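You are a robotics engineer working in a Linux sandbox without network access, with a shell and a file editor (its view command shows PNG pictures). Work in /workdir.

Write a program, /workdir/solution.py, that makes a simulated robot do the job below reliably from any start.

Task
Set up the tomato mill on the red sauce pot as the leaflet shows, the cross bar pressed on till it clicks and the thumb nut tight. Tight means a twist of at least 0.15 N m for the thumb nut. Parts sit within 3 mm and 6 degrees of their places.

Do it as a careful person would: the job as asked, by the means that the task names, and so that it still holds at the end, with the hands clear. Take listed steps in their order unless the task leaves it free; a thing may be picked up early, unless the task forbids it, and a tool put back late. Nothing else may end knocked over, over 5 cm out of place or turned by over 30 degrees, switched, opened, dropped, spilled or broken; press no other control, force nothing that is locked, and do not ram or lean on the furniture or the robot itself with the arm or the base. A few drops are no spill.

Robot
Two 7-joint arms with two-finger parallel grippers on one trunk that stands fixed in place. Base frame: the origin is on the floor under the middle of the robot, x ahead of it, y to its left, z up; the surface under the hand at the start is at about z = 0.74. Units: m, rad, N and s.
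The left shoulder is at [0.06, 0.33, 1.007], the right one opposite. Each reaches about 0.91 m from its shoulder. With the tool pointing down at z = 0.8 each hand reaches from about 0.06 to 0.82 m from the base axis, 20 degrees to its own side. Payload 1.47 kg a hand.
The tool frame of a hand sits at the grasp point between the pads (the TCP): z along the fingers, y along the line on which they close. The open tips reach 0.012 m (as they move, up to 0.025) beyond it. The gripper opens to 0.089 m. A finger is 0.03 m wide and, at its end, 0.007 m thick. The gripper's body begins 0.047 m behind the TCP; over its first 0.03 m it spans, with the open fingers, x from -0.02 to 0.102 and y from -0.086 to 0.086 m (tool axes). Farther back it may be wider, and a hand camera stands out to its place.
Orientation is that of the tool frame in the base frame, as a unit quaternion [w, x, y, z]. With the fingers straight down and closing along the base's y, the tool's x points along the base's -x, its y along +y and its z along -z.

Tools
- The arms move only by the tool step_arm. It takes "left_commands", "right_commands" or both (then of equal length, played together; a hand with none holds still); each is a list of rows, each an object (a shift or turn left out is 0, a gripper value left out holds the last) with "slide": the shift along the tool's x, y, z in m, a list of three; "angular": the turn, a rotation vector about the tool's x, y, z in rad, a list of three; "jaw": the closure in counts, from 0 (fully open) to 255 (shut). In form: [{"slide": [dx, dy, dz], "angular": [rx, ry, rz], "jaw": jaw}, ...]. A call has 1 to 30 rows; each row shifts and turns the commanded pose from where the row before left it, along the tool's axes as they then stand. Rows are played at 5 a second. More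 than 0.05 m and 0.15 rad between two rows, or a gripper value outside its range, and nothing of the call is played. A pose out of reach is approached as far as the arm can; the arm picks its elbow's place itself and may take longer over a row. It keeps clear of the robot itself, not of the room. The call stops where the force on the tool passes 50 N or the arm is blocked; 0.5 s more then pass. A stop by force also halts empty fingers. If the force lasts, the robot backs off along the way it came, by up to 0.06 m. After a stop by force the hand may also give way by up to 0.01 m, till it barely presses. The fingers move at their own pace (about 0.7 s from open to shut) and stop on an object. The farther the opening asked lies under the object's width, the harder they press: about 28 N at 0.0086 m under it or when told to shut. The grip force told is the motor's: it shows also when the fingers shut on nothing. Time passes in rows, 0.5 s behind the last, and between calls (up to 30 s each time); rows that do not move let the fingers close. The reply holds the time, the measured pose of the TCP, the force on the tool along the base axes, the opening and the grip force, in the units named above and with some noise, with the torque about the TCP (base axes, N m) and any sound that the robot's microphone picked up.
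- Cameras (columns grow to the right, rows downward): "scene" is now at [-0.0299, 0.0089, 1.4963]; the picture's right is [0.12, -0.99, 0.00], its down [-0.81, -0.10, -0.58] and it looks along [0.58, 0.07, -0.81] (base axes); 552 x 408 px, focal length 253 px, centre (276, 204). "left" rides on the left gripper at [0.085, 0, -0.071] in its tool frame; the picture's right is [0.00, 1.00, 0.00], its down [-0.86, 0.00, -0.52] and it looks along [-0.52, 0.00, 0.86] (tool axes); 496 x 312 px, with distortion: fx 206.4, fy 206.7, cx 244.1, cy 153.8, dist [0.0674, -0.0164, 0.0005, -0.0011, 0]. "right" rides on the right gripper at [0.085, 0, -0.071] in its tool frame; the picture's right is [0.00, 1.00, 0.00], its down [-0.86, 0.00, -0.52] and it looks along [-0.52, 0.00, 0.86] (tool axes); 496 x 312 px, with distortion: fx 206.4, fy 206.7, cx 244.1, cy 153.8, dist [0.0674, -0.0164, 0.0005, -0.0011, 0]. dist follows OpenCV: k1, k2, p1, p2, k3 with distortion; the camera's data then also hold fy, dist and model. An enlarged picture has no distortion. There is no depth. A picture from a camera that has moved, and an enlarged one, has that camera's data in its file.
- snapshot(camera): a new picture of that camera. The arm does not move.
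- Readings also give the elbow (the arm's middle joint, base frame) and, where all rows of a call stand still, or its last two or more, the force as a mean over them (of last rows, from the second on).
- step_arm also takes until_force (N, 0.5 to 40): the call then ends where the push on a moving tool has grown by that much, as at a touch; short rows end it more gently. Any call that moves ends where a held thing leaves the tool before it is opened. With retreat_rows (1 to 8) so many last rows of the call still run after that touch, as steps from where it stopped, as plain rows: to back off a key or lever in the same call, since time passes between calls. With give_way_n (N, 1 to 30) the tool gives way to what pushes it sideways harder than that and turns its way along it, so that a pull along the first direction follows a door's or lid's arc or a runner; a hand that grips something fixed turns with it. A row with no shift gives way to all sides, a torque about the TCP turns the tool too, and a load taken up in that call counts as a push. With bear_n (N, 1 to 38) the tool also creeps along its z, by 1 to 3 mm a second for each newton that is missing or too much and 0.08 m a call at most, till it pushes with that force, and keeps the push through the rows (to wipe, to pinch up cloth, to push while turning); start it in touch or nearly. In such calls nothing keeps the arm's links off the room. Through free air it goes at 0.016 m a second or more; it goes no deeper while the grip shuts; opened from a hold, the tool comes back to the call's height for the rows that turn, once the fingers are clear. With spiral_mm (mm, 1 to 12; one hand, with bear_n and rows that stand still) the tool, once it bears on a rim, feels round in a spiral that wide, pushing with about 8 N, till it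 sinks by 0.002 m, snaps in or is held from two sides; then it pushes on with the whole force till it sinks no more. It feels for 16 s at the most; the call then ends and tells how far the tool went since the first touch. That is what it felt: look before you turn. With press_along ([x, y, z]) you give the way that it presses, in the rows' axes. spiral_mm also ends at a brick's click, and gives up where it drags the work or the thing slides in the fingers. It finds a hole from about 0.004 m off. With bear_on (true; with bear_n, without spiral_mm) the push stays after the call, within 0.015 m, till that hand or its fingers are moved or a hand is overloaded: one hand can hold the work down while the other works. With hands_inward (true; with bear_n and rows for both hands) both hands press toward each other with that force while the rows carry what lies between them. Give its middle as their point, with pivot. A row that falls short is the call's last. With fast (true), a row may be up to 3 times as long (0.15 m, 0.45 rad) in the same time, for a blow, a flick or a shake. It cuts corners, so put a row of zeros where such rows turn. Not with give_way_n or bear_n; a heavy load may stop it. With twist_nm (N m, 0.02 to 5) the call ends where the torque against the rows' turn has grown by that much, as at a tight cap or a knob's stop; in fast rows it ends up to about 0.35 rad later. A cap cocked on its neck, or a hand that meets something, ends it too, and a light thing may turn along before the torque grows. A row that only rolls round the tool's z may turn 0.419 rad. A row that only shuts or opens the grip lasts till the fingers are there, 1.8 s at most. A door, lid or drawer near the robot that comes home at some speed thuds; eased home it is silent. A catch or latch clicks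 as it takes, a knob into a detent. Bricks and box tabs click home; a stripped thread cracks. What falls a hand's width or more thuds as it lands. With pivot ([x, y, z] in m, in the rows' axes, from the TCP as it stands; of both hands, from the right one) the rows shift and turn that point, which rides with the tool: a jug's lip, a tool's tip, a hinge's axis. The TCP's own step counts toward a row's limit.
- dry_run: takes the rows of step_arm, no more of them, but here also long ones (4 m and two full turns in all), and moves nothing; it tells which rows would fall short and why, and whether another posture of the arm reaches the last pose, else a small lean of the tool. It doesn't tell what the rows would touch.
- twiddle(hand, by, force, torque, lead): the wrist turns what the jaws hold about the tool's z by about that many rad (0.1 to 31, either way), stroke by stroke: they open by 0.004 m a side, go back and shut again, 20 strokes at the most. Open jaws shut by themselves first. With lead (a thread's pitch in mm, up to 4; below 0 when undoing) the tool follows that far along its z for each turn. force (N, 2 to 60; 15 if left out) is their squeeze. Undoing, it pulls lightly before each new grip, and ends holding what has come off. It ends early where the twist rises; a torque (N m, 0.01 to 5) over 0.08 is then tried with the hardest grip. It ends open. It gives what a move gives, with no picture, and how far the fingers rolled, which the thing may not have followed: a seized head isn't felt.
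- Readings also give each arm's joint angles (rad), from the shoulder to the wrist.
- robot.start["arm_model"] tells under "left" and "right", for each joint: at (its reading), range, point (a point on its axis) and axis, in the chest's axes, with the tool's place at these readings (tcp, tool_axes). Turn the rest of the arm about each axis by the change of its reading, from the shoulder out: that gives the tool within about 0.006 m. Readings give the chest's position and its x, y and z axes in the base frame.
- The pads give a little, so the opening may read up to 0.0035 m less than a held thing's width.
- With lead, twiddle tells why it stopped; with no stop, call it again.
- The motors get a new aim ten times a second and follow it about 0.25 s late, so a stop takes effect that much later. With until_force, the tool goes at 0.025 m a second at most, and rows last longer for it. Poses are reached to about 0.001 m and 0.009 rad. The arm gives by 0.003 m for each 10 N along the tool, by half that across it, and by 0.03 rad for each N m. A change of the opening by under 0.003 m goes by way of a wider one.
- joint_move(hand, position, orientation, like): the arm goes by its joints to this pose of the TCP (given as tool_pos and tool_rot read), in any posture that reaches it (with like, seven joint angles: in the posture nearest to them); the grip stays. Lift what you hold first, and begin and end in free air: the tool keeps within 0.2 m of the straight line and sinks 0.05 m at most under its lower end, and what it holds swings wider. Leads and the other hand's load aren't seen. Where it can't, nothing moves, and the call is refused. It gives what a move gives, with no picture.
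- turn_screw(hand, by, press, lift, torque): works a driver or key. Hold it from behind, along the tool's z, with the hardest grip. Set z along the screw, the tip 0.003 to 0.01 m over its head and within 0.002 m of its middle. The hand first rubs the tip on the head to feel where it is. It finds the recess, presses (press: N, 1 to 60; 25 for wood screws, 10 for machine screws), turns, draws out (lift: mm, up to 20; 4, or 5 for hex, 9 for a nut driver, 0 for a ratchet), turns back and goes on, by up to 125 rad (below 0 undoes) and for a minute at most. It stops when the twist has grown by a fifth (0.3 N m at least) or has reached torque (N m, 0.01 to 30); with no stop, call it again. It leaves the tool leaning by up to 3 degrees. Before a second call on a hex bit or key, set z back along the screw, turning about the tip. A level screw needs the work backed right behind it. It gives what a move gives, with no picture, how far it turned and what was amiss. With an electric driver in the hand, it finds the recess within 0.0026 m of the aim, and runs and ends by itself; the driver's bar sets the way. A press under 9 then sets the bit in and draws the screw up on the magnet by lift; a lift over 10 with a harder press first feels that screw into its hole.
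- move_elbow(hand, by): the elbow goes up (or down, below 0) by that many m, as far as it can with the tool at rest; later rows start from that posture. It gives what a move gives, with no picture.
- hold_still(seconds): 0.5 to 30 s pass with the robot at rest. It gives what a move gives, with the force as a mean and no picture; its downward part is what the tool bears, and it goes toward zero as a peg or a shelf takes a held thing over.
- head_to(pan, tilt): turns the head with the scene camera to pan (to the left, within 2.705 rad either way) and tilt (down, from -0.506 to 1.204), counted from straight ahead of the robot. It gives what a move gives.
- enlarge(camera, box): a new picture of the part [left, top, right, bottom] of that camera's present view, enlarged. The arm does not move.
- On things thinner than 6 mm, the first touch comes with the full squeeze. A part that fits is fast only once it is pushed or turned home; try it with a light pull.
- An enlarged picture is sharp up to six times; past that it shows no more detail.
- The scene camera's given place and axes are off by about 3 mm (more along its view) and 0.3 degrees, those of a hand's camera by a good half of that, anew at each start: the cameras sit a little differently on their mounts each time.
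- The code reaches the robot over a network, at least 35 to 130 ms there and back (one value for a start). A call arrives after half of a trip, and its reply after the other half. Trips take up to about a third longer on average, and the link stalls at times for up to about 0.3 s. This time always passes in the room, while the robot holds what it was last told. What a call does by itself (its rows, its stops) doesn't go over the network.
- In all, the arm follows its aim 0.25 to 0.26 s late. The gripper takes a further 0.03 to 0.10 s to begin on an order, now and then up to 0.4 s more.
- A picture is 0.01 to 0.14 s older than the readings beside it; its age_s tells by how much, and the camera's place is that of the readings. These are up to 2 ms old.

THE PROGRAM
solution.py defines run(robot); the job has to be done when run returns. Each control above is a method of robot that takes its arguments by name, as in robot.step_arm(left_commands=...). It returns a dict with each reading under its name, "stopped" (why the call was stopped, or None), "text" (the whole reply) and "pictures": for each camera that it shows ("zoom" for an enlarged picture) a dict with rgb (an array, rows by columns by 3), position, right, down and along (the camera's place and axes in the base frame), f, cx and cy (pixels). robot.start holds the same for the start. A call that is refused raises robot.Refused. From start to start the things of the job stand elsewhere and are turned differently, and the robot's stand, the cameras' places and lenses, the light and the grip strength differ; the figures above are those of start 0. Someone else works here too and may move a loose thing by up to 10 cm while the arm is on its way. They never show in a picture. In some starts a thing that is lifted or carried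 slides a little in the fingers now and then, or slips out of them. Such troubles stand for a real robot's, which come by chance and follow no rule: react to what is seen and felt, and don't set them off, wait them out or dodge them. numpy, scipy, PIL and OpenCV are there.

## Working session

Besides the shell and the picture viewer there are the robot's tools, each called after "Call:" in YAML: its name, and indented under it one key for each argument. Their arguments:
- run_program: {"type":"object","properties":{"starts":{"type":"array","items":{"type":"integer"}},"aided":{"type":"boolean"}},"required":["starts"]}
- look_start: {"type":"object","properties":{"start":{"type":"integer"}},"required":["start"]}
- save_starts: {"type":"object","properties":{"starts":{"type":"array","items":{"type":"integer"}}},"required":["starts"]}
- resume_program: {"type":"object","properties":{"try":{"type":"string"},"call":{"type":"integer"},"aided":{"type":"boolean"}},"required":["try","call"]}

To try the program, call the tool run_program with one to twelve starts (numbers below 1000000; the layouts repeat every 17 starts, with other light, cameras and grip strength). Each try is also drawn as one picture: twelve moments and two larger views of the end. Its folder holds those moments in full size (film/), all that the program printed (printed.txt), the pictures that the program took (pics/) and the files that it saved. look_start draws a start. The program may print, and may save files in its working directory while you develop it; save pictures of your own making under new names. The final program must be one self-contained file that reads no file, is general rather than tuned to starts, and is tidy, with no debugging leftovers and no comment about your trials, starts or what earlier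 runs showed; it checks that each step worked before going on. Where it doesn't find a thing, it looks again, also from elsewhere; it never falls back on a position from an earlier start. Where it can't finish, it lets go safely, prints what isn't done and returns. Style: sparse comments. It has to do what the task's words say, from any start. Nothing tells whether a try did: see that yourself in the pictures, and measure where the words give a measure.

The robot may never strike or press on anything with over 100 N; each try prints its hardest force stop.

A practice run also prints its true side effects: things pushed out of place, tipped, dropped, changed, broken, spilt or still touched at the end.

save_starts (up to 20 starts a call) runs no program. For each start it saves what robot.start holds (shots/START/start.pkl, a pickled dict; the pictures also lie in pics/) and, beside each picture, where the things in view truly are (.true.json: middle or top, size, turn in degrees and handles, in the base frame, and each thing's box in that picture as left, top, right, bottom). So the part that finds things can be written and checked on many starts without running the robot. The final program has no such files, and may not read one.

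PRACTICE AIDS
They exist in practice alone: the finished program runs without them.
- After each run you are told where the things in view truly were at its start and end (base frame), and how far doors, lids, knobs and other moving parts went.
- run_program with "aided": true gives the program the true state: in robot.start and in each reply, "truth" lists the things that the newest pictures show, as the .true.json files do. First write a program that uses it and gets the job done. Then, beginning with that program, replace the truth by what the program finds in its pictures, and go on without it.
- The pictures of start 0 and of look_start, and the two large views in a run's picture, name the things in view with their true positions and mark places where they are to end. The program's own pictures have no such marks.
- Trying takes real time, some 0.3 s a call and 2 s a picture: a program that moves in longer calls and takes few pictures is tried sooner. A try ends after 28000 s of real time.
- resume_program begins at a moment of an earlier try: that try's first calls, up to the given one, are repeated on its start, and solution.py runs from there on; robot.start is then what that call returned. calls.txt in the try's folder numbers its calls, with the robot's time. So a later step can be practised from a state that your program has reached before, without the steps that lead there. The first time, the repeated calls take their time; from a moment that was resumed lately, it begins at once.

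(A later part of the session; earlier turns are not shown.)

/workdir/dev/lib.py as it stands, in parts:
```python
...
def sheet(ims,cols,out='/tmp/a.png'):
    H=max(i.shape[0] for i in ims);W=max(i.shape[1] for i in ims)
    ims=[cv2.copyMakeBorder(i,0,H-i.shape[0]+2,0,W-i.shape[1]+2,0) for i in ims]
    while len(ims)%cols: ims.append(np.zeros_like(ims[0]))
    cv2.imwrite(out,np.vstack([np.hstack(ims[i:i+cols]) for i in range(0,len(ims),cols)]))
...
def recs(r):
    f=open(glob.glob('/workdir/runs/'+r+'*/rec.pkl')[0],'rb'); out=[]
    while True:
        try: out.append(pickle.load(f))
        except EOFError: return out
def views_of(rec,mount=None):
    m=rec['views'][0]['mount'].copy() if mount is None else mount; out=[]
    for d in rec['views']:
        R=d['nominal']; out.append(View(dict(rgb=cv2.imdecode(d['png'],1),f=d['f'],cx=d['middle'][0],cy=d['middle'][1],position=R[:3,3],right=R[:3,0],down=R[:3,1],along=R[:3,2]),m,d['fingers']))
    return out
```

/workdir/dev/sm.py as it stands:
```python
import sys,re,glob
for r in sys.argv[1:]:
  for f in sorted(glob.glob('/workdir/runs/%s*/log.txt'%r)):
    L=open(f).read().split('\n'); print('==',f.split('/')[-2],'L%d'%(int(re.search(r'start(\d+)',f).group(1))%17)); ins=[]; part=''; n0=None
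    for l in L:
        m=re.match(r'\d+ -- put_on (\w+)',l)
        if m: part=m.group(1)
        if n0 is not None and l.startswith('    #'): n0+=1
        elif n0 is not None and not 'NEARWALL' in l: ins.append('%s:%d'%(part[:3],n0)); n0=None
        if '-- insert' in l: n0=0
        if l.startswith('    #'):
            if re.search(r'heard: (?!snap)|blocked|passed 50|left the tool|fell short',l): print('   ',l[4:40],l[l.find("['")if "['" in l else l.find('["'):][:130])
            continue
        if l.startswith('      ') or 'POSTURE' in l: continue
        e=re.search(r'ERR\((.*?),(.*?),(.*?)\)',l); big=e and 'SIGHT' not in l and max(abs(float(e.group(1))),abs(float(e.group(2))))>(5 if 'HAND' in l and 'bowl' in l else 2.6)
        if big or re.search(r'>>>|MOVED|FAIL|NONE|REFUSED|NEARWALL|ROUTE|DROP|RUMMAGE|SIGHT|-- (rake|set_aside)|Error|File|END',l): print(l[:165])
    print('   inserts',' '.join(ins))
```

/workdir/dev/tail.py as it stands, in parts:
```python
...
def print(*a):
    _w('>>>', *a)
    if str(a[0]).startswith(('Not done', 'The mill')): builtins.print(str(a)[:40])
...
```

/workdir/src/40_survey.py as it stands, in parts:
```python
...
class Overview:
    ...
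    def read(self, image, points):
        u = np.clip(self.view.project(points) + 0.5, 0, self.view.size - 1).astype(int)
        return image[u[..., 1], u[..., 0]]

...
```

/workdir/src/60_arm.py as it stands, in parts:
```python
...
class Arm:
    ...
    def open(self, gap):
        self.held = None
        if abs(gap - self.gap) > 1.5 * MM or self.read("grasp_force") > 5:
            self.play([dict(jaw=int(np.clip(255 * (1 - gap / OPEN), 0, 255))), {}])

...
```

Call:
run_program:
  starts: [49,204,205,206,207,208,209,210,211,212,213,215]
  aided: true

```text
start 49: the program ran to its end; ended at 1025 s after 708 calls; force stops 0; side effects: none; picture: runs/037_start49/film.png
truly, at the start (base frame, m): sauce pot middle [0.635, 0.008, 0.79], turned 4.0 degrees; mill bowl middle [0.495, 0.297, 0.788], turned -5.0 degrees; sieve disc middle [0.397, -0.293, 0.751], turned 75.0 degrees; mill paddle middle [0.716, -0.175, 0.801], turned 93.0 degrees; coil spring middle [0.665, -0.266, 0.769], turned -134.0 degrees; mill crank middle [0.372, -0.04, 0.765], turned -173.0 degrees; cross bar middle [0.64, -0.426, 0.744], turned -10.0 degrees; thumb nut middle [0.518, -0.525, 0.75], turned 156.0 degrees; drying board middle [0.63, -0.245, 0.754], turned -88.0 degrees
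truly, at the end (base frame, m): sauce pot middle [0.635, 0.008, 0.79], turned 4.0 degrees; mill bowl middle [0.582, 0.004, 0.852], turned 93.0 degrees; sieve disc middle [0.634, 0.006, 0.819], turned -135.0 degrees; mill paddle middle [0.634, 0.007, 0.871], turned 105.0 degrees; coil spring middle [0.635, 0.007, 0.871], turned -133.0 degrees; mill crank middle [0.619, 0.046, 0.931], turned 111.0 degrees; cross bar middle [0.635, 0.006, 0.892], turned 93.0 degrees; thumb nut middle [0.634, 0.007, 0.928], turned 141.0 degrees
('The mill is set up.',)

start 204: the program ran to its end; ended at 970 s after 579 calls; force stops 0; side effects: none; picture: runs/037_start204/film.png
truly, at the start (base frame, m): sauce pot middle [0.592, 0.063, 0.79], turned -6.0 degrees; mill bowl middle [0.451, 0.38, 0.788], turned 61.0 degrees; sieve disc middle [0.363, -0.13, 0.751], turned 104.0 degrees; mill paddle middle [0.557, -0.391, 0.8], turned 154.0 degrees; coil spring middle [0.693, -0.247, 0.757], turned 87.0 degrees; mill crank middle [0.332, -0.242, 0.765], turned -6.0 degrees; cross bar middle [0.402, -0.346, 0.744], turned 26.0 degrees; thumb nut middle [0.55, -0.226, 0.75], turned 13.0 degrees; drying board middle [0.635, -0.185, 0.754], turned -90.0 degrees
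truly, at the end (base frame, m): sauce pot middle [0.592, 0.063, 0.79], turned -6.0 degrees; mill bowl middle [0.541, 0.068, 0.852], turned 84.0 degrees; sieve disc middle [0.594, 0.061, 0.819], turned 117.0 degrees; mill paddle middle [0.593, 0.063, 0.872], turned -49.0 degrees; coil spring middle [0.592, 0.063, 0.871], turned 157.0 degrees; mill crank middle [0.561, 0.092, 0.93], turned 137.0 degrees; cross bar middle [0.593, 0.062, 0.892], turned 84.0 degrees; thumb nut middle [0.591, 0.064, 0.928], turned 8.0 degrees
('The mill is set up.',)

start 205: the program ran to its end; ended at 814 s after 482 calls; force stops 0; side effects: none; picture: runs/037_start205/film.png
truly, at the start (base frame, m): sauce pot middle [0.664, 0.075, 0.79], turned -1.0 degrees; mill bowl middle [0.619, 0.381, 0.788], turned -3.0 degrees; sieve disc middle [0.422, -0.063, 0.751], turned 69.0 degrees; mill paddle middle [0.573, -0.414, 0.8], turned -94.0 degrees; coil spring middle [0.758, -0.272, 0.769], turned -109.0 degrees; mill crank middle [0.643, -0.192, 0.765], turned -1.0 degrees; cross bar middle [0.578, -0.361, 0.744], turned -26.0 degrees; thumb nut middle [0.629, -0.101, 0.75], turned -59.0 degrees
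truly, at the end (base frame, m): sauce pot middle [0.606, 0.042, 0.79], turned -3.0 degrees; mill bowl middle [0.564, 0.046, 0.852], turned 86.0 degrees; sieve disc middle [0.616, 0.042, 0.819], turned 110.0 degrees; mill paddle middle [0.616, 0.042, 0.872], turned 0.0 degrees; coil spring middle [0.616, 0.043, 0.871], turned -29.0 degrees; mill crank middle [0.661, 0.042, 0.927], turned 0.0 degrees; cross bar middle [0.616, 0.042, 0.892], turned 86.0 degrees; thumb nut middle [0.629, -0.101, 0.75], turned -59.0 degrees
('Not done:', 'fit the nut, tighten the

start 206: the program ran to its end; ended at 717 s after 415 calls; force stops 0; side effects: none; picture: runs/037_start206/film.png
truly, at the start (base frame, m): sauce pot middle [0.61, 0.08, 0.79], turned 0.0 degrees; mill bowl middle [0.629, 0.387, 0.788], turned -48.0 degrees; sieve disc middle [0.551, -0.104, 0.751], turned 21.0 degrees; mill paddle middle [0.654, -0.38, 0.8], turned -128.0 degrees; coil spring middle [0.781, -0.213, 0.757], turned -88.0 degrees; mill crank middle [0.5, -0.256, 0.765], turned 111.0 degrees; cross bar middle [0.49, -0.361, 0.744], turned 0.0 degrees; thumb nut middle [0.585, -0.258, 0.75], turned 55.0 degrees
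truly, at the end (base frame, m): sauce pot middle [0.582, 0.072, 0.79], turned 0.0 degrees; mill bowl middle [0.53, 0.07, 0.852], turned 90.0 degrees; sieve disc middle [0.582, 0.069, 0.819], turned 49.0 degrees; mill paddle middle [0.582, 0.07, 0.872], turned -79.0 degrees; coil spring middle [0.582, 0.071, 0.871], turned -69.0 degrees; mill crank middle [0.569, 0.112, 0.93], turned 108.0 degrees; cross bar middle [0.582, 0.071, 0.892], turned 90.0 degrees; thumb nut middle [0.581, 0.073, 0.928], turned -47.0 degrees
('The mill is set up.',)

start 207: the program ran to its end; ended at 537 s after 216 calls; force stops 0; side effects: none; picture: runs/037_start207/film.png
truly, at the start (base frame, m): sauce pot middle [0.616, 0.065, 0.79], turned -3.0 degrees; mill bowl middle [0.673, 0.363, 0.788], turned -55.0 degrees; sieve disc middle [0.528, -0.174, 0.751], turned 13.0 degrees; mill paddle middle [0.648, -0.401, 0.8], turned -93.0 degrees; coil spring middle [0.73, -0.092, 0.757], turned 43.0 degrees; mill crank middle [0.424, -0.035, 0.765], turned 85.0 degrees; cross bar middle [0.632, -0.466, 0.744], turned -16.0 degrees; thumb nut middle [0.783, -0.338, 0.75], turned -44.0 degrees
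truly, at the end (base frame, m): sauce pot middle [0.596, 0.055, 0.79], turned -3.0 degrees; mill bowl middle [0.391, 0.1, 0.797], turned 92.0 degrees; sieve disc middle [0.528, -0.174, 0.751], turned 13.0 degrees; mill paddle middle [0.648, -0.401, 0.8], turned -93.0 degrees; coil spring middle [0.73, -0.092, 0.757], turned 43.0 degrees; mill crank middle [0.424, -0.035, 0.765], turned 85.0 degrees; cross bar middle [0.632, -0.466, 0.744], turned -16.0 degrees; thumb nut middle [0.783, -0.338, 0.75], turned -44.0 degrees
('Not done:', 'fit the bowl, fit the dis

start 208: the program ran to its end; ended at 961 s after 496 calls; force stops 0; side effects: none; picture: runs/037_start208/film.png
truly, at the start (base frame, m): sauce pot middle [0.579, 0.031, 0.79], turned 1.0 degrees; mill bowl middle [0.474, 0.351, 0.788], turned 25.0 degrees; sieve disc middle [0.442, -0.164, 0.751], turned -44.0 degrees; mill paddle middle [0.582, -0.494, 0.801], turned 22.0 degrees; coil spring middle [0.726, -0.334, 0.757], turned -17.0 degrees; mill crank middle [0.464, -0.32, 0.765], turned 56.0 degrees; cross bar middle [0.527, -0.424, 0.744], turned -14.0 degrees; thumb nut middle [0.36, -0.021, 0.75], turned -124.0 degrees
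truly, at the end (base frame, m): sauce pot middle [0.579, 0.031, 0.79], turned 1.0 degrees; mill bowl middle [0.528, 0.029, 0.852], turned 90.0 degrees; sieve disc middle [0.581, 0.031, 0.819], turned 108.0 degrees; mill paddle middle [0.58, 0.031, 0.872], turned 132.0 degrees; coil spring middle [0.58, 0.031, 0.871], turned 99.0 degrees; mill crank middle [0.548, 0.058, 0.93], turned 138.0 degrees; cross bar middle [0.58, 0.03, 0.892], turned 91.0 degrees; thumb nut middle [0.578, 0.031, 0.928], turned 148.0 degrees
('The mill is set up.',)

start 209: the program ran to its end; ended at 963 s after 505 calls; force stops 0; side effects: none; picture: runs/037_start209/film.png
truly, at the start (base frame, m): sauce pot middle [0.63, 0.08, 0.79], turned -7.0 degrees; mill bowl middle [0.503, 0.406, 0.788], turned 28.0 degrees; sieve disc middle [0.421, -0.124, 0.751], turned 177.0 degrees; mill paddle middle [0.598, -0.361, 0.801], turned -143.0 degrees; coil spring middle [0.603, -0.064, 0.757], turned -97.0 degrees; mill crank middle [0.565, -0.135, 0.765], turned 155.0 degrees; cross bar middle [0.568, -0.406, 0.744], turned -33.0 degrees; thumb nut middle [0.465, -0.229, 0.75], turned -76.0 degrees; drying board middle [0.685, -0.185, 0.754], turned -90.0 degrees
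truly, at the end (base frame, m): sauce pot middle [0.59, 0.06, 0.79], turned -8.0 degrees; mill bowl middle [0.539, 0.066, 0.852], turned 81.0 degrees; sieve disc middle [0.593, 0.058, 0.819], turned -134.0 degrees; mill paddle middle [0.592, 0.059, 0.871], turned -138.0 degrees; coil spring middle [0.591, 0.059, 0.871], turned -132.0 degrees; mill crank middle [0.56, 0.086, 0.93], turned 139.0 degrees; cross bar middle [0.591, 0.058, 0.892], turned -99.0 degrees; thumb nut middle [0.591, 0.059, 0.928], turned 169.0 degrees
('The mill is set up.',)

start 210: the program ran to its end; ended at 1033 s after 585 calls; force stops 0; side effects: none; picture: runs/037_start210/film.png
truly, at the start (base frame, m): sauce pot middle [0.554, -0.029, 0.79], turned -1.0 degrees; mill bowl middle [0.503, 0.296, 0.788], turned -123.0 degrees; sieve disc middle [0.489, -0.217, 0.751], turned -33.0 degrees; mill paddle middle [0.625, -0.427, 0.8], turned -166.0 degrees; coil spring middle [0.676, -0.145, 0.757], turned 6.0 degrees; mill crank middle [0.476, -0.414, 0.765], turned -113.0 degrees; cross bar middle [0.537, -0.542, 0.744], turned 179.0 degrees; thumb nut middle [0.286, -0.394, 0.75], turned 163.0 degrees; drying board middle [0.649, -0.289, 0.754], turned -96.0 degrees
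truly, at the end (base frame, m): sauce pot middle [0.554, -0.029, 0.79], turned -1.0 degrees; mill bowl middle [0.502, -0.029, 0.852], turned 90.0 degrees; sieve disc middle [0.555, -0.029, 0.819], turned -12.0 degrees; mill paddle middle [0.555, -0.029, 0.871], turned 132.0 degrees; coil spring middle [0.554, -0.029, 0.871], turned -58.0 degrees; mill crank middle [0.524, -0.002, 0.931], turned 138.0 degrees; cross bar middle [0.555, -0.03, 0.892], turned -90.0 degrees; thumb nut middle [0.554, -0.029, 0.928], turned 4.0 degrees
('The mill is set up.',)

start 211: the program ran to its end; ended at 549 s after 352 calls; force stops 0; side effects: mill bar is still touched; picture: runs/037_start211/film.png
truly, at the start (base frame, m): sauce pot middle [0.571, 0.041, 0.79], turned -4.0 degrees; mill bowl middle [0.661, 0.352, 0.788], turned -50.0 degrees; sieve disc middle [0.367, -0.194, 0.751], turned 66.0 degrees; mill paddle middle [0.344, -0.374, 0.801], turned -60.0 degrees; coil spring middle [0.528, -0.086, 0.757], turned -158.0 degrees; mill crank middle [0.697, -0.436, 0.765], turned 138.0 degrees; cross bar middle [0.487, -0.386, 0.744], turned 10.0 degrees; thumb nut middle [0.805, -0.044, 0.75], turned -125.0 degrees; drying board middle [0.685, -0.235, 0.754], turned -90.0 degrees
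truly, at the end (base frame, m): sauce pot middle [0.571, 0.041, 0.79], turned -4.0 degrees; mill bowl middle [0.515, 0.042, 0.852], turned 86.0 degrees; sieve disc middle [0.568, 0.038, 0.819], turned 29.0 degrees; mill paddle middle [0.568, 0.038, 0.871], turned -28.0 degrees; coil spring middle [0.568, 0.038, 0.871], turned -160.0 degrees; mill crank middle [0.697, -0.436, 0.765], turned 138.0 degrees; cross bar middle [0.36, -0.105, 1.12], turned 0.0 degrees; thumb nut middle [0.805, -0.044, 0.75], turned -125.0 degrees
fit(views, shape, T, [side, 0.4 * MM, 3 * MM, sag, 2 * sway, sag], reaches=(4, 3, 1.5, 0.8), **about)
  File "solution.py", line 478, in fit
    g = stiffness @ np.r_[place(prior, pivot) - centre, rotvec(prior @ inv(T)), -mount]
                                                        ~~~~~~^^^^^^^^^^^^^^^^
  File "solution.py", line 35, in rotvec
    return Rotation.from_matrix(R[:3, :3]).as_rotvec()
           ~~~~~~~~~~~~~~~~~~~~^^^^^^^^^^^
  File "scipy/spatial/transform/_rotation.pyx", line 1143, in scipy.spatial.transform._rotation.Rotation.from_matrix
ValueError: Non-positive determinant (left-handed or null coordinate frame) in rotation matrix 0: [[0. 0. 0.]
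 [0. 0. 0.]
 [0. 0. 1.]].

start 212: the program ran to its end; ended at 850 s after 464 calls; force stops 0; side effects: none; picture: runs/037_start212/film.png
truly, at the start (base frame, m): sauce pot middle [0.56, 0.08, 0.79], turned 0.0 degrees; mill bowl middle [0.568, 0.362, 0.788], turned 107.0 degrees; sieve disc middle [0.321, -0.035, 0.751], turned 87.0 degrees; mill paddle middle [0.714, -0.102, 0.8], turned -87.0 degrees; coil spring middle [0.585, -0.319, 0.748], turned 6.0 degrees; mill crank middle [0.376, -0.43, 0.765], turned 156.0 degrees; cross bar middle [0.527, -0.352, 0.744], turned 1.0 degrees; thumb nut middle [0.331, -0.206, 0.75], turned -146.0 degrees; drying board middle [0.619, -0.192, 0.754], turned -95.0 degrees
truly, at the end (base frame, m): sauce pot middle [0.56, 0.08, 0.79], turned 0.0 degrees; mill bowl middle [0.508, 0.079, 0.852], turned 90.0 degrees; sieve disc middle [0.561, 0.079, 0.819], turned 81.0 degrees; mill paddle middle [0.56, 0.079, 0.872], turned -136.0 degrees; coil spring middle [0.56, 0.08, 0.871], turned 61.0 degrees; mill crank middle [0.527, 0.106, 0.93], turned 141.0 degrees; cross bar middle [0.56, 0.079, 0.892], turned 90.0 degrees; thumb nut middle [0.559, 0.08, 0.928], turned 51.0 degrees
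('The mill is set up.',)

start 213: the program ran to its end; ended at 1036 s after 588 calls; force stops 0; side effects: none; picture: runs/037_start213/film.png
truly, at the start (base frame, m): sauce pot middle [0.686, -0.107, 0.79], turned -5.0 degrees; mill bowl middle [0.691, 0.161, 0.788], turned -84.0 degrees; sieve disc middle [0.564, -0.305, 0.751], turned -16.0 degrees; mill paddle middle [0.724, -0.577, 0.8], turned 94.0 degrees; coil spring middle [0.546, -0.56, 0.757], turned -168.0 degrees; mill crank middle [0.61, -0.458, 0.765], turned -108.0 degrees; cross bar middle [0.579, -0.619, 0.744], turned -9.0 degrees; thumb nut middle [0.724, -0.241, 0.75], turned -67.0 degrees
truly, at the end (base frame, m): sauce pot middle [0.686, -0.107, 0.79], turned -5.0 degrees; mill bowl middle [0.634, -0.104, 0.852], turned 85.0 degrees; sieve disc middle [0.687, -0.109, 0.819], turned 46.0 degrees; mill paddle middle [0.686, -0.109, 0.872], turned -50.0 degrees; coil spring middle [0.685, -0.108, 0.871], turned 82.0 degrees; mill crank middle [0.654, -0.08, 0.93], turned 138.0 degrees; cross bar middle [0.686, -0.109, 0.892], turned 85.0 degrees; thumb nut middle [0.685, -0.107, 0.928], turned -17.0 degrees
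('The mill is set up.',)

start 215: the program ran to its end; ended at 1134 s after 812 calls; force stops 0; side effects: none; picture: runs/037_start215/film.png
truly, at the start (base frame, m): sauce pot middle [0.548, 0.032, 0.79], turned -176.0 degrees; mill bowl middle [0.615, 0.402, 0.788], turned 109.0 degrees; sieve disc middle [0.471, -0.175, 0.751], turned 63.0 degrees; mill paddle middle [0.773, -0.405, 0.8], turned -79.0 degrees; coil spring middle [0.703, -0.241, 0.748], turned 86.0 degrees; mill crank middle [0.474, -0.343, 0.765], turned 6.0 degrees; cross bar middle [0.558, -0.444, 0.744], turned 2.0 degrees; thumb nut middle [0.675, -0.303, 0.75], turned 163.0 degrees; tomato mill leaflet middle [0.954, 0.039, 0.873], turned -88.0 degrees; drying board middle [0.771, -0.23, 0.754], turned -94.0 degrees
truly, at the end (base frame, m): sauce pot middle [0.548, 0.032, 0.79], turned -176.0 degrees; mill bowl middle [0.496, 0.028, 0.852], turned 94.0 degrees; sieve disc middle [0.548, 0.032, 0.819], turned 68.0 degrees; mill paddle middle [0.548, 0.032, 0.871], turned 43.0 degrees; coil spring middle [0.548, 0.033, 0.871], turned 0.0 degrees; mill crank middle [0.516, 0.06, 0.93], turned 139.0 degrees; cross bar middle [0.548, 0.032, 0.892], turned 95.0 degrees; thumb nut middle [0.547, 0.033, 0.928], turned 172.0 degrees
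('The mill is set up.',)
```

```bash
cd /workdir; for r in 205 207 211; do python3 dev/sm.py 037_start$r | grep -v -E 'NONE|looking further' | head -26 | cut -c1-175; done; for r in 49 204 206 208 209 210 212 213 215; do echo -n "$r: "; grep -E 'DROP|setback|END' runs/037_start$r/log.txt | cut -c1-70 | tr '\n' ';'; echo; done
```

```text
== 037_start205 L1
475 MATCH#52 nut ok [0.46 0.27] (262.1,-155.2,765.3) y87.9 l85.9 ERR(-357.3,-54.5,12.8) dy0.0 tilt0 cpu1 
479 GRASP#53 nut the nut has been moved [0.43 0.25 0.02] (262.4,-155.2,765.2) y87.9 l84.7 ERR(-357.1,-54.5,12.9) dy0.0 tilt0 gap 39.5
479 >>> setback: the nut has been moved
491 MATCH#54 nut FAIL [0.34 0.06] (270.3,-129.2,751.9) y89.0 l81.5 ERR(-349.3,-28.3,0.0) dy0.0 tilt0 cpu0 
500 SIGHT#55 nut ['(270.3,-168.6,753.0) y178.8 l90.1ERR(-358.5,-58.0,-0.0) dy0.0 tilt0', '(270.9,-120.9,752.9) y-179.6 l89.8ERR(-358.2,-10.3,-0.0) dy0.0 tilt0', '(27
515 MATCH#56 nut FAIL [0.3  0.26] (267.6,-145.5,769.3) y-89.3 l90.7 ERR(-371.0,-44.6,16.2) dy0.0 tilt0 cpu0 
525 MATCH#57 nut FAIL [0.23 0.2 ] (268.6,-141.6,766.6) y87.8 l87.3 ERR(-350.9,-41.0,14.0) dy0.0 tilt0 cpu0 
531 MATCH#58 nut FAIL [0.18 0.17] (236.0,-240.6,752.8) y49.9 l88.9 ERR(-385.6,-145.8,-0.0) dy0.0 tilt0 cpu1 
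543 RUMMAGE#59 nut 6794 [0.32 0.31] (602.6,42.7,835.9) y61.3 l157.0 ERR(-22.8,144.6,74.7) dy0.0 tilt0 cpu22
576 RUMMAGE#60 nut 729 [0.28 0.46 0.54] (604.8,43.4,847.1) y-111.4 l178.5 ERR(-24.3,144.2,87.9) dy0.0 tilt0 cpu18
576 MATCH#61 nut ok [0.29 0.46 0.53] (604.8,43.4,847.1) y68.2 l178.4 ERR(-24.4,144.2,87.9) dy0.0 tilt0 cpu1 [-0.3 -0.7 -0.1  0.2 -0.1  0.3]
576 -- rake nut call 385
576 >>> setback: the nut lies where the hand cannot get at it
608 SIGHT#62 nut ['(270.2,-119.8,752.9) y179.5 l89.9ERR(-358.7,-9.2,0.0) dy0.0 tilt0', '(268.6,-147.8,752.9) y6.3 l89.8ERR(-359.4,-56.3,-0.0) dy0.0 tilt0', '(260.6,-
618 MATCH#63 nut FAIL [0.13 0.39] (269.6,-96.5,769.3) y-3.6 l90.2 ERR(-360.0,-5.1,16.3) dy0.0 tilt0 cpu0 
628 MATCH#64 nut ok [0.46 0.25] (261.9,-155.5,768.3) y87.5 l84.8 ERR(-357.6,-54.9,16.0) dy0.0 tilt0 cpu1 
631 GRASP#65 nut the nut has been moved [0.46 0.25 0.04] (262.1,-155.3,767.7) y87.5 l83.9 ERR(-357.4,-54.7,15.5) dy0.0 tilt0 gap 39.5
631 >>> setback: the nut has been moved
643 MATCH#66 nut FAIL [0.1  0.41] (282.8,-153.0,756.7) y-89.8 l80.1 ERR(-355.6,-52.1,5.0) dy0.0 tilt0 cpu1 
654 SIGHT#67 nut ['(261.2,-105.1,752.9) y90.7 l89.9ERR(-358.3,-3.9,-0.0) dy0.0 tilt0', '(269.9,-148.4,752.9) y-0.3 l89.8ERR(-359.1,-56.9,-0.0) dy0.0 tilt0', '(275.5,
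664 MATCH#68 nut FAIL [0.37 0.19] (259.7,-111.2,770.7) y89.6 l88.4 ERR(-359.7,-10.3,18.0) dy0.0 tilt0 cpu1 
675 MATCH#69 nut FAIL [0.44 0.21] (262.3,-157.6,758.5) y86.2 l87.5 ERR(-357.2,-57.2,5.8) dy0.0 tilt0 cpu1 
684 MATCH#70 nut FAIL [0.32 0.1 ] (269.4,-41.0,752.0) y89.7 l82.6 ERR(-350.1,59.9,-0.0) dy0.0 tilt0 cpu1 
698 RUMMAGE#71 nut 6794 [0.24 0.08 0.23] (669.2,47.0,926.4) y-75.2 l97.3 ERR(49.7,148.6,171.7) dy0.0 tilt0 cpu21
731 RUMMAGE#72 nut 729 [0.69 0.66 0.64] (686.8,42.6,918.9) y-141.1 l14.2 ERR(60.2,143.8,177.0) dy0.0 tilt0 cpu20
== 037_start207 L3
106 DROP bowl mill [-50.   8.  20.]
110 >>> setback: the bowl was let fall
120 SIGHT#8 bowl [] cpu5
138 RUMMAGE#9 bowl 3753 [0.08 0.12 0.24] (718.7,11.4,857.6) y109.6 l23.1 ERR(291.4,-89.6,195.9) dy-72.4 tilt41 cpu126
173 RUMMAGE#10 bowl 729 [0.1 0.1] (761.1,-28.1,894.7) y93.2 l53.0 ERR(297.8,-105.3,145.2) dy-88.8 tilt41 cpu56
173 MATCH#11 bowl FAIL [0.11 0.09] (761.4,-29.6,894.8) y92.9 l53.9 ERR(298.0,-106.3,142.4) dy-89.1 tilt41 cpu1 
213 SIGHT#12 bowl [] cpu12
213 >>> setback: the bowl is nowhere to be seen
237 SIGHT#14 bowl [] cpu5
255 RUMMAGE#15 bowl 3753 [0.07 0.1  0.16] (790.0,28.2,903.7) y51.5 l46.9 ERR(331.6,-48.9,212.5) dy-130.5 tilt41 cpu120
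290 RUMMAGE#16 bowl 729 [0.18 0.2 ] (860.2,48.8,956.0) y-70.2 l63.1 ERR(381.5,-51.9,264.1) dy107.8 tilt41 cpu47
290 MATCH#17 bowl FAIL [0.17 0.2 ] (860.3,48.7,955.8) y-70.1 l63.1 ERR(381.7,-52.0,263.8) dy107.9 tilt41 cpu1 
330 SIGHT#18 bowl [] cpu7
330 >>> setback: the bowl is nowhere to be seen
350 SIGHT#20 bowl [] cpu5
367 RUMMAGE#21 bowl 3752 [0.09 0.14 0.12] (586.2,61.1,786.6) y-88.7 l1.5 ERR(144.3,-40.7,146.3) dy89.3 tilt41 cpu122
402 RUMMAGE#22 bowl 729 [0.28 0.11] (602.4,52.7,849.9) y-171.4 l163.1 ERR(148.3,-45.7,106.2) dy6.6 tilt41 cpu40
402 MATCH#23 bowl FAIL [0.09 0.08] (588.6,61.2,788.2) y-88.7 l1.1 ERR(146.4,-40.8,148.4) dy89.3 tilt41 cpu1 
442 SIGHT#24 bowl [] cpu7
442 >>> setback: the bowl is nowhere to be seen
462 SIGHT#26 bowl [] cpu5
480 RUMMAGE#27 bowl 3753 [0.31 0.07 0.11] (606.6,49.0,846.5) y-169.8 l161.7 ERR(155.3,-43.4,89.3) dy8.2 tilt41 cpu135
514 MATCH#28 bowl FAIL [0.08 0.06] (621.8,30.7,740.0) y17.8 l0.0 ERR(178.8,-71.1,101.1) dy-164.2 tilt41 cpu4 
525 SIGHT#29 bowl [] cpu8
525 >>> setback: the bowl is nowhere to be seen
== 037_start211 L7
332 DROP bar mill [ -7. -63.  20.]
338 >>> setback: the bar was let fall
356 SIGHT#40 bar ['(700.0,-153.2,740.0) y108.2 l0.0ERR(163.0,-141.2,-83.0) dy21.2 tilt156', '(671.5,-83.5,740.0) y118.4 l0.0ERR(134.5,-71.5,-83.0) dy31.4 tilt156'] c
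367 MATCH#41 bar FAIL [0.16 0.13] (716.3,-130.5,746.0) y93.2 l1.1 ERR(179.2,-118.5,-78.4) dy6.2 tilt156 cpu0 
373 MATCH#42 bar FAIL [0.05 0.06] (684.7,-84.4,740.0) y111.5 l0.0 ERR(147.7,-72.4,-83.0) dy24.5 tilt156 cpu1 
382 RUMMAGE#43 bar 3809 [0.59 0.5  0.68] (536.3,-14.1,868.5) y87.4 l24.0 ERR(-0.1,-0.5,-0.0) dy0.4 tilt156 cpu52
420 RUMMAGE#44 bar 729 [0.71 0.86 0.75] (537.3,-10.9,875.7) y87.3 l156.0 ERR(-0.3,-0.4,-0.1) dy0.3 tilt156 cpu25
465 -- set_aside call 282
482 MATCH#47 bar ok [0.97 0.86] (396.8,-135.2,740.0) y-90.1 l0.0 ERR(-140.2,-123.2,-83.0) dy2.9 tilt156 cpu0 
491 GRASP#48 bar ok [0.96 0.88 0.85] (396.8,-135.2,740.0) y-90.1 l0.0 ERR(-140.2,-123.2,-83.0) dy2.9 tilt156 gap 23.7
  File "solution.py", line 2050, in run
  File "solution.py", line 1910, in run
  File "solution.py", line 1965, in g
  File "solution.py", line 1890, in persist
  File "solution.py", line 1965, in g
  File "solution.py", line 1796, in install
  File "solution.py", line 1965, in g
  File "solution.py", line 1965, in g
  File "solution.py", line 1965, in g
  File "solution.py", line 1720, in put_on
  File "solution.py", line 1965, in g
  File "solution.py", line 1667, in turn_over
  File "solution.py", line 1965, in g
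  File "solution.py", line 1376, in look_in_hand
  File "solution.py", line 478, in fit
49: 321 >>> setback: the hand met something on its way to the bar;508 >>> setback: the bar does not go into its place;1025 END cpu 144 rss 223 ;
204: 356 >>> setback: flipped;481 >>> setback: the bar did not click on;970 END cpu 129 rss 249 ;
206: 717 END cpu 108 rss 250 ;
208: 157 DROP disc mill [  0. -50.  20.];163 >>> setback: the disc was let fall;314 >>> setback: the disc has been moved;961 END cpu 230 rss 297 ;
209: 244 DROP paddle mill [ -2. -35.  20.];250 >>> setback: the paddle was let fall;962 END cpu 261 rss 277 ;
210: 76 >>> setback: the bowl slipped out of the hand;166 >>> setback: the disc has been moved;209 >>> setback: the disc does not sit in its place;448 >>> setback: the bar slipped out of the hand;559 DROP crank mill [-36. -30.  20.];565 >>> setback: the crank was let fall;719 >>> setback: the nut is not where it was expected;1033 END cpu 196 rss 298 ;
212: 240 >>> setback: the hand met something on its way to the spring;249 >>> setback: the spring lies where the hand cannot get at it;334 >>> setback: the spring does not sit in its place;850 END cpu 157 rss 284 ;
213: 352 >>> setback: the bar has been moved;454 >>> setback: the bar does not sit in its place;509 >>> setback: the bar is stuck;552 >>> setback: the crank slipped out of the hand;630 >>> setback: the crank slipped out of the hand;1036 END cpu 195 rss 295 ;
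215: 191 >>> setback: the paddle has been moved;565 >>> setback: the bar does not go into its place;1134 END cpu 139 rss 270 ;
```

```bash
cd /workdir; export OMP_NUM_THREADS=1 OPENBLAS_NUM_THREADS=1; grep -A10 SURVEY runs/037_start205/log.txt | cut -c1-110; grep -A10 SURVEY runs/037_start49/log.txt | cut -c1-110; rm -f /tmp/a.png; python3 - <<'E'
exec(open('/workdir/dev/lib.py').read())
a=views_of(recs('037_start205')[55])[0].rgb[...,::-1]; b=views_of(recs('037_start207')[12])[0].rgb[...,::-1]
print(a.shape); sheet([cv2.resize(x,None,fx=.7,fy=.7,interpolation=cv2.INTER_AREA) for x in (a,b)],2)
E
```

```text
15 SURVEY [ 0.195 -0.48   0.549] cpu25 
      pot (664.3,73.6,740.1) y-1.7 l0.1 ERR(0.3,-1.5,-0.0) dy-0.7 tilt0 
      bowl (616.9,327.8,740.0) y87.3 l0.1 ERR(0.7,-1.2,0.1) dy0.3 tilt0 
      board (766.0,-165.1,740.0) y-89.8 l0.0  
      disc (421.0,-63.1,740.0) y-12.8 l0.0 ERR(-1.0,-0.1,-0.0) dy0.0 tilt0 
      paddle (572.2,-416.1,739.9) y-93.3 l0.8 ERR(-0.1,-2.5,-0.2) dy0.7 tilt0 
      bar (577.7,-362.9,740.0) y153.9 l0.0 ERR(-0.3,-1.9,-0.0) dy-0.1 tilt0 
      crank (601.9,-191.9,740.0) y-1.5 l0.0 ERR(-0.1,-0.7,-0.0) dy-0.5 tilt0 
      nut (270.3,-170.8,753.0) y-178.7 l90.3 ERR(-358.9,-60.3,-0.0) dy0.0 tilt0 
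      spring (762.7,-276.7,740.0) y0.3 l0.0 ERR(4.8,-4.7,-12.2) dy0.0 tilt0
15 -- install bowl call 14
14 SURVEY [ 0.182 -0.58   0.542] cpu19 
      pot (636.1,9.0,740.1) y-176.1 l0.1 ERR(1.1,1.0,-0.0) dy-0.1 tilt0 
      bowl (491.7,244.9,740.0) y84.8 l0.1 ERR(1.2,-0.3,0.0) dy-0.2 tilt0 
      board (630.8,-244.1,740.0) y-88.0 l0.0  
      disc (398.8,-293.6,740.0) y0.3 l0.0 ERR(1.8,-0.6,-0.0) dy0.0 tilt0 
      paddle (710.2,-169.8,741.7) y93.8 l7.3 ERR(0.1,0.5,9.2) dy0.8 tilt8 
      bar (641.1,-426.2,740.0) y170.1 l0.0 ERR(1.1,-0.2,-0.0) dy0.1 tilt0 
      crank (413.6,-35.3,740.0) y-172.6 l0.0 ERR(1.0,-0.3,-0.0) dy0.4 tilt0 
      nut (520.1,-525.3,740.0) y0.6 l0.0 ERR(2.1,-0.4,0.0) dy0.0 tilt0 
      spring (669.6,-269.8,740.0) y0.4 l0.0 ERR(4.7,-3.8,-12.2) dy0.0 tilt0
14 -- install bowl call 16
(864, 1267, 3)
```

View /tmp/a.png

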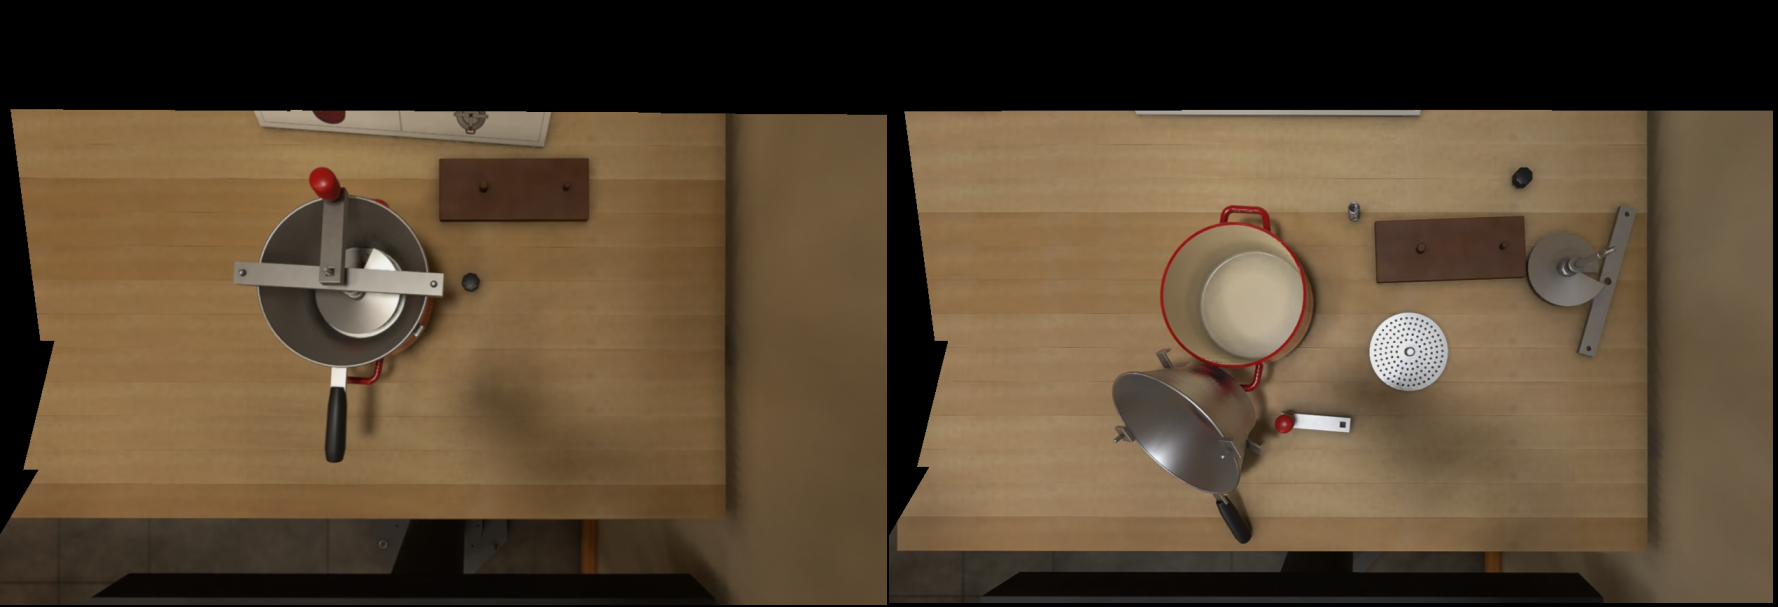

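```bash
cd /workdir; show(){ grep -B$3 -A$4 -m1 "$2" runs/037_start$1/log.txt | cut -c1-165; echo ----; }; show 49 "met something" 7 0; show 212 "met something" 7 14; show 212 "does not sit" 3 0; show 213 "bar does not sit" 9 9; show 210 "disc does not sit" 10 0; show 210 "nut is not where" 12 3
```

```text
    #221 joint_move r t312.2 p[627.6, -373.6, 888.0] F[-1.5, 0.1, 0.0] M[0.03, 0.0, -0.01] gap 28.8 q3 -0.00 
312 MATCH#34 bar ok [0.84 0.86] (640.2,-426.2,740.0) y170.2 l0.0 ERR(0.2,-0.2,-0.0) dy0.2 tilt0 cpu0 
312 PLAN bar  tilt 0 pitch 0 yaw -10 gap 38 q [-0.16  0.53  0.    1.7   0.    0.91  0.01] cpu0
    #223 step_arm r t314.7 p[627.6, -374.4, 888.1] F[0.0, -0.6, 0.9] M[0.01, 0.0, 0.0] gap 37.8 q3 -0.00 
    #224 joint_move r t316.0 p[640.5, -425.7, 836.7] F[0.8, 0.2, 0.4] M[-0.04, -0.03, 0.01] gap 37.8 q3 -0.01 
    #226 step_arm r t316.8 p[639.6, -425.6, 836.8] F[0.5, 0.0, -0.3] M[-0.02, -0.02, 0.0] gap 37.8 q3 -0.01 
    #227 step_arm r t320.6 p[640.8, -426.5, 772.2] F[0.1, 0.8, 0.7] M[0.0, -0.01, 0.02] gap 37.8 q3 -0.01 ["stopped in row 16 (right hand): the force on the tool cha
321 GRASP#35 bar the hand met something on its way to the bar [0.83 0.86 0.92] (640.1,-426.3,740.0) y170.3 l0.0 ERR(0.1,-0.3,-0.1) dy0.3 tilt0 gap 37.8
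----
    #146 joint_move r t231.1 p[619.9, -312.5, 842.8] F[0.4, 1.4, -0.1] M[-0.02, 0.01, 0.01] gap 22.4 q3 -0.02 
231 MATCH#25 spring ok [0.44 0.64] (582.4,-304.6,748.3) y6.3 l90.7 ERR(-0.7,-2.0,2.7) dy0.0 tilt90 cpu1 
231 PLAN spring  tilt 44 pitch 45 yaw -84 gap 31 q [ 0.42  0.55  0.    1.83 -0.8   1.19  2.35] cpu0
    #148 step_arm r t234.2 p[619.7, -313.5, 842.6] F[-0.2, 0.1, -1.2] M[-0.02, 0.01, 0.0] gap 31.3 q3 -0.02 
    #149 joint_move r t236.0 p[577.8, -259.2, 820.6] F[1.0, 0.5, 0.0] M[-0.03, 0.07, -0.03] gap 31.3 q3 -0.03 
    #151 step_arm r t236.9 p[577.5, -259.2, 819.8] F[-0.5, -0.7, -0.1] M[-0.01, -0.01, -0.04] gap 31.3 q3 -0.03 
    #152 step_arm r t240.2 p[581.8, -297.5, 779.5] F[0.3, -1.0, -0.2] M[-0.03, 0.02, 0.0] gap 31.3 q3 -0.07 ["stopped in row 14 (right hand): the force on the tool c
240 GRASP#26 spring the hand met something on its way to the spring [0.44 0.63 0.45] (586.1,-337.4,747.8) y-173.7 l89.6 ERR(-0.8,-1.9,2.9) dy0.0 tilt90 gap 31.3
240 >>> setback: the hand met something on its way to the spring
240 -- back_off call 152
    #153 step_arm r t244.4 p[582.4, -297.7, 911.8] F[0.3, -1.1, 0.4] M[0.03, 0.03, 0.02] gap 31.3 q3 -0.06 
244 -- back_off call 153
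244 -- install spring call 153
    #154 joint_move r t246.3 p[533.0, -279.3, 825.2] F[-0.6, -0.4, 1.3] M[-0.01, -0.01, -0.02] gap 31.3 q3 -0.03 
    #156 joint_move r t249.1 p[619.2, -318.9, 842.4] F[1.2, 0.3, -0.1] M[-0.03, -0.03, 0.02] gap 31.3 q3 -0.02 
249 MATCH#27 spring ok [0.5  0.61] (586.8,-336.9,746.4) y-173.6 l89.1 ERR(-0.2,-1.4,1.7) dy0.0 tilt90 cpu1 
249 HOLDS spring False 0 cpu0
249 HOLDS spring True 0 cpu1
249 HOLDS spring True 0 cpu1
249 -- rake spring call 157
249 >>> setback: the spring lies where the hand cannot get at it
249 -- back_off call 157
----
334 MATCH#35 spring ok [0.65 0.32] (562.2,77.0,868.5) y-134.9 l2.8 ERR(3.0,-3.9,14.0) dy0.0 tilt180 cpu0 
334 MATCH#36 paddle ok [0.78 0.7 ] (559.4,79.5,810.1) y-63.5 l0.2 ERR(0.5,-0.4,-0.9) dy0.5 tilt0 cpu1 
334 MATCH#37 bowl ok [0.84 0.79] (558.5,80.3,803.6) y179.2 l0.4 ERR(0.6,0.0,-0.5) dy0.2 tilt0 cpu1 
334 >>> setback: the spring does not sit in its place
----
    #315 step_arm r t444.6 p[686.6, -108.9, 917.9] F[-0.7, -0.9, 1.3] M[-0.13, 0.03, 0.0] gap 23.6 q3 0.04 
    #316 step_arm r t445.3 p[686.3, -109.1, 916.9] F[-1.5, -0.7, 2.6] M[-0.2, 0.04, 0.02] gap 23.6 q3 0.04 ['heard: snap']
445 -- click call 316
    #317 step_arm r t446.9 p[686.3, -109.1, 916.8] F[0.0, 0.7, 0.3] M[0.0, -0.04, -0.02] gap 36.8 q3 0.04 
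    #318 step_arm r t448.9 p[686.0, -108.7, 983.0] F[0.3, 1.4, -0.3] M[0.03, 0.0, 0.03] gap 36.8 q3 0.04 
    #319 joint_move r t450.9 p[648.5, -106.3, 1038.9] F[0.0, 0.2, 0.1] M[-0.02, 0.02, 0.02] gap 36.8 q3 -0.02 
    #322 joint_move r t453.8 p[657.5, -138.4, 1038.1] F[-0.4, -0.2, 0.6] M[0.04, -0.04, 0.02] gap 36.8 q3 0.00 
454 MATCH#46 bar ok [0.72 0.87] (686.3,-108.8,887.5) y-94.5 l4.6 ERR(0.6,0.2,-2.0) dy0.5 tilt0 cpu1 
454 MATCH#47 paddle ok [0.71 0.8 ] (686.9,-109.2,810.3) y142.0 l0.2 ERR(0.8,-0.1,-0.7) dy0.0 tilt0 cpu1 
454 >>> setback: the bar does not sit in its place
454 -- back_off call 324
454 -- back_off call 324
454 -- install bar call 324
    #325 joint_move r t456.9 p[659.5, -104.7, 1063.7] F[0.0, 0.1, 0.8] M[-0.01, -0.01, 0.0] gap 36.8 q3 -0.02 
    #327 joint_move r t459.7 p[648.3, -57.9, 1054.0] F[0.9, 0.4, -0.7] M[-0.02, -0.02, 0.02] gap 36.8 q3 0.03 
460 MATCH#48 bowl ok [0.64 0.67] (687.0,-108.2,804.7) y175.7 l0.5 ERR(0.9,1.1,0.3) dy0.7 tilt0 cpu3 
    #329 joint_move r t464.7 p[652.5, -166.7, 966.5] F[0.0, -0.4, 0.6] M[0.03, 0.03, -0.04] gap 36.8 q3 0.02 
    #332 joint_move r t466.9 p[653.9, -121.7, 984.3] F[0.2, -0.8, -0.5] M[0.0, -0.02, -0.01] gap 36.8 q3 0.06 
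467 MATCH#49 spring FAIL [0.75] (684.6,-108.5,848.0) y51.9 l1.2 ERR(-1.3,1.2,-6.3) dy0.0 tilt0 cpu0 
----
    #117 step_arm r t197.9 p[552.9, -25.9, 851.8] F[0.3, -1.1, -0.2] M[0.0, 0.03, -0.01] gap 13.6 q3 0.02 
    #118 step_arm r t198.7 p[552.3, -26.4, 850.0] F[2.8, -1.5, 0.6] M[0.01, 0.05, -0.04] gap 13.6 q3 0.02 
    #119 step_arm r t199.4 p[552.7, -26.5, 847.4] F[2.2, -0.9, 1.4] M[-0.05, 0.03, 0.02] gap 13.6 q3 0.02 
    #120 step_arm r t200.2 p[552.9, -26.4, 847.3] F[-0.8, -1.0, 5.4] M[-0.03, -0.01, 0.01] gap 13.6 q3 0.02 
    #121 step_arm r t202.2 p[552.7, -26.5, 847.3] F[0.0, 0.6, -0.2] M[-0.01, 0.0, -0.01] gap 26.2 q3 0.02 
    #122 step_arm r t204.7 p[552.3, -26.7, 949.5] F[0.2, -0.3, -0.1] M[0.0, 0.03, 0.0] gap 26.2 q3 0.04 
    #123 joint_move r t206.4 p[539.9, -56.8, 1008.3] F[-0.4, -0.4, 0.2] M[0.01, 0.0, -0.02] gap 26.2 q3 -0.01 
    #126 joint_move r t209.3 p[549.7, -66.1, 1006.8] F[0.3, -0.4, 0.7] M[-0.04, -0.01, 0.03] gap 26.2 q3 -0.06 
209 MATCH#21 disc ok [0.71 0.81] (552.1,-25.7,813.6) y29.8 l2.7 ERR(-0.7,0.8,4.9) dy0.0 tilt4 cpu0 
209 MATCH#22 bowl ok [0.84 0.81] (552.8,-26.6,803.2) y179.7 l0.5 ERR(0.1,0.3,-1.1) dy-0.3 tilt0 cpu1 
209 >>> setback: the disc does not sit in its place
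----
    #492 step_arm r t704.7 p[552.7, -27.4, 955.4] F[0.7, 0.0, -0.7] M[-0.04, -0.01, -0.01] gap 26.0 q3 0.04 
    #493 step_arm r t705.4 p[552.5, -27.5, 954.0] F[0.0, 0.9, -1.3] M[0.01, 0.01, 0.01] gap 26.0 q3 0.04 
    #494 step_arm r t706.2 p[552.8, -27.7, 952.6] F[-0.1, 0.1, -0.1] M[0.02, -0.02, 0.01] gap 26.0 q3 0.04 
    #495 step_arm r t706.9 p[552.8, -27.6, 952.6] F[-0.5, 0.7, 2.0] M[-0.03, 0.01, 0.02] gap 26.0 q3 0.04 
    #496 step_arm r t707.7 p[552.9, -27.5, 952.6] F[-1.2, 0.1, 4.2] M[-0.06, 0.03, 0.01] gap 26.0 q3 0.04 
    #497 step_arm r t708.8 p[552.8, -27.7, 950.1] F[0.3, 0.1, 0.5] M[0.03, 0.01, -0.03] gap 38.0 q3 0.04 
    #498 step_arm r t710.4 p[552.4, -28.2, 988.2] F[-0.2, -0.1, -0.1] M[-0.01, -0.02, -0.02] gap 38.0 q3 0.04 
    #499 joint_move r t711.9 p[519.4, -30.0, 1010.0] F[-0.1, -0.8, 0.7] M[-0.01, 0.0, 0.02] gap 38.0 q3 0.04 
    #500 joint_move r t712.7 p[519.5, -24.7, 982.8] F[1.3, -0.5, 1.1] M[-0.02, 0.04, -0.01] gap 38.0 q3 0.05 
    #502 joint_move r t717.9 p[550.0, -69.8, 1080.2] F[0.1, 0.0, 0.1] M[0.03, -0.02, 0.03] gap 38.0 q3 -0.05 
    #503 joint_move r t718.8 p[519.3, -20.7, 982.4] F[0.6, -0.3, 0.0] M[0.0, 0.01, -0.01] gap 38.0 q3 0.00 
719 MATCH#86 nut FAIL [0.19 0.65] (549.8,-28.1,923.8) y59.1 l4.1 ERR(-2.6,-0.5,-0.8) dy0.0 tilt1 cpu0 
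719 >>> setback: the nut is not where it was expected
719 -- back_off call 504
    #505 step_arm r t720.4 p[519.1, -20.5, 1003.2] F[0.7, -0.1, 0.5] M[0.01, -0.01, -0.02] gap 38.0 q3 0.00 
720 -- back_off call 505
----
```

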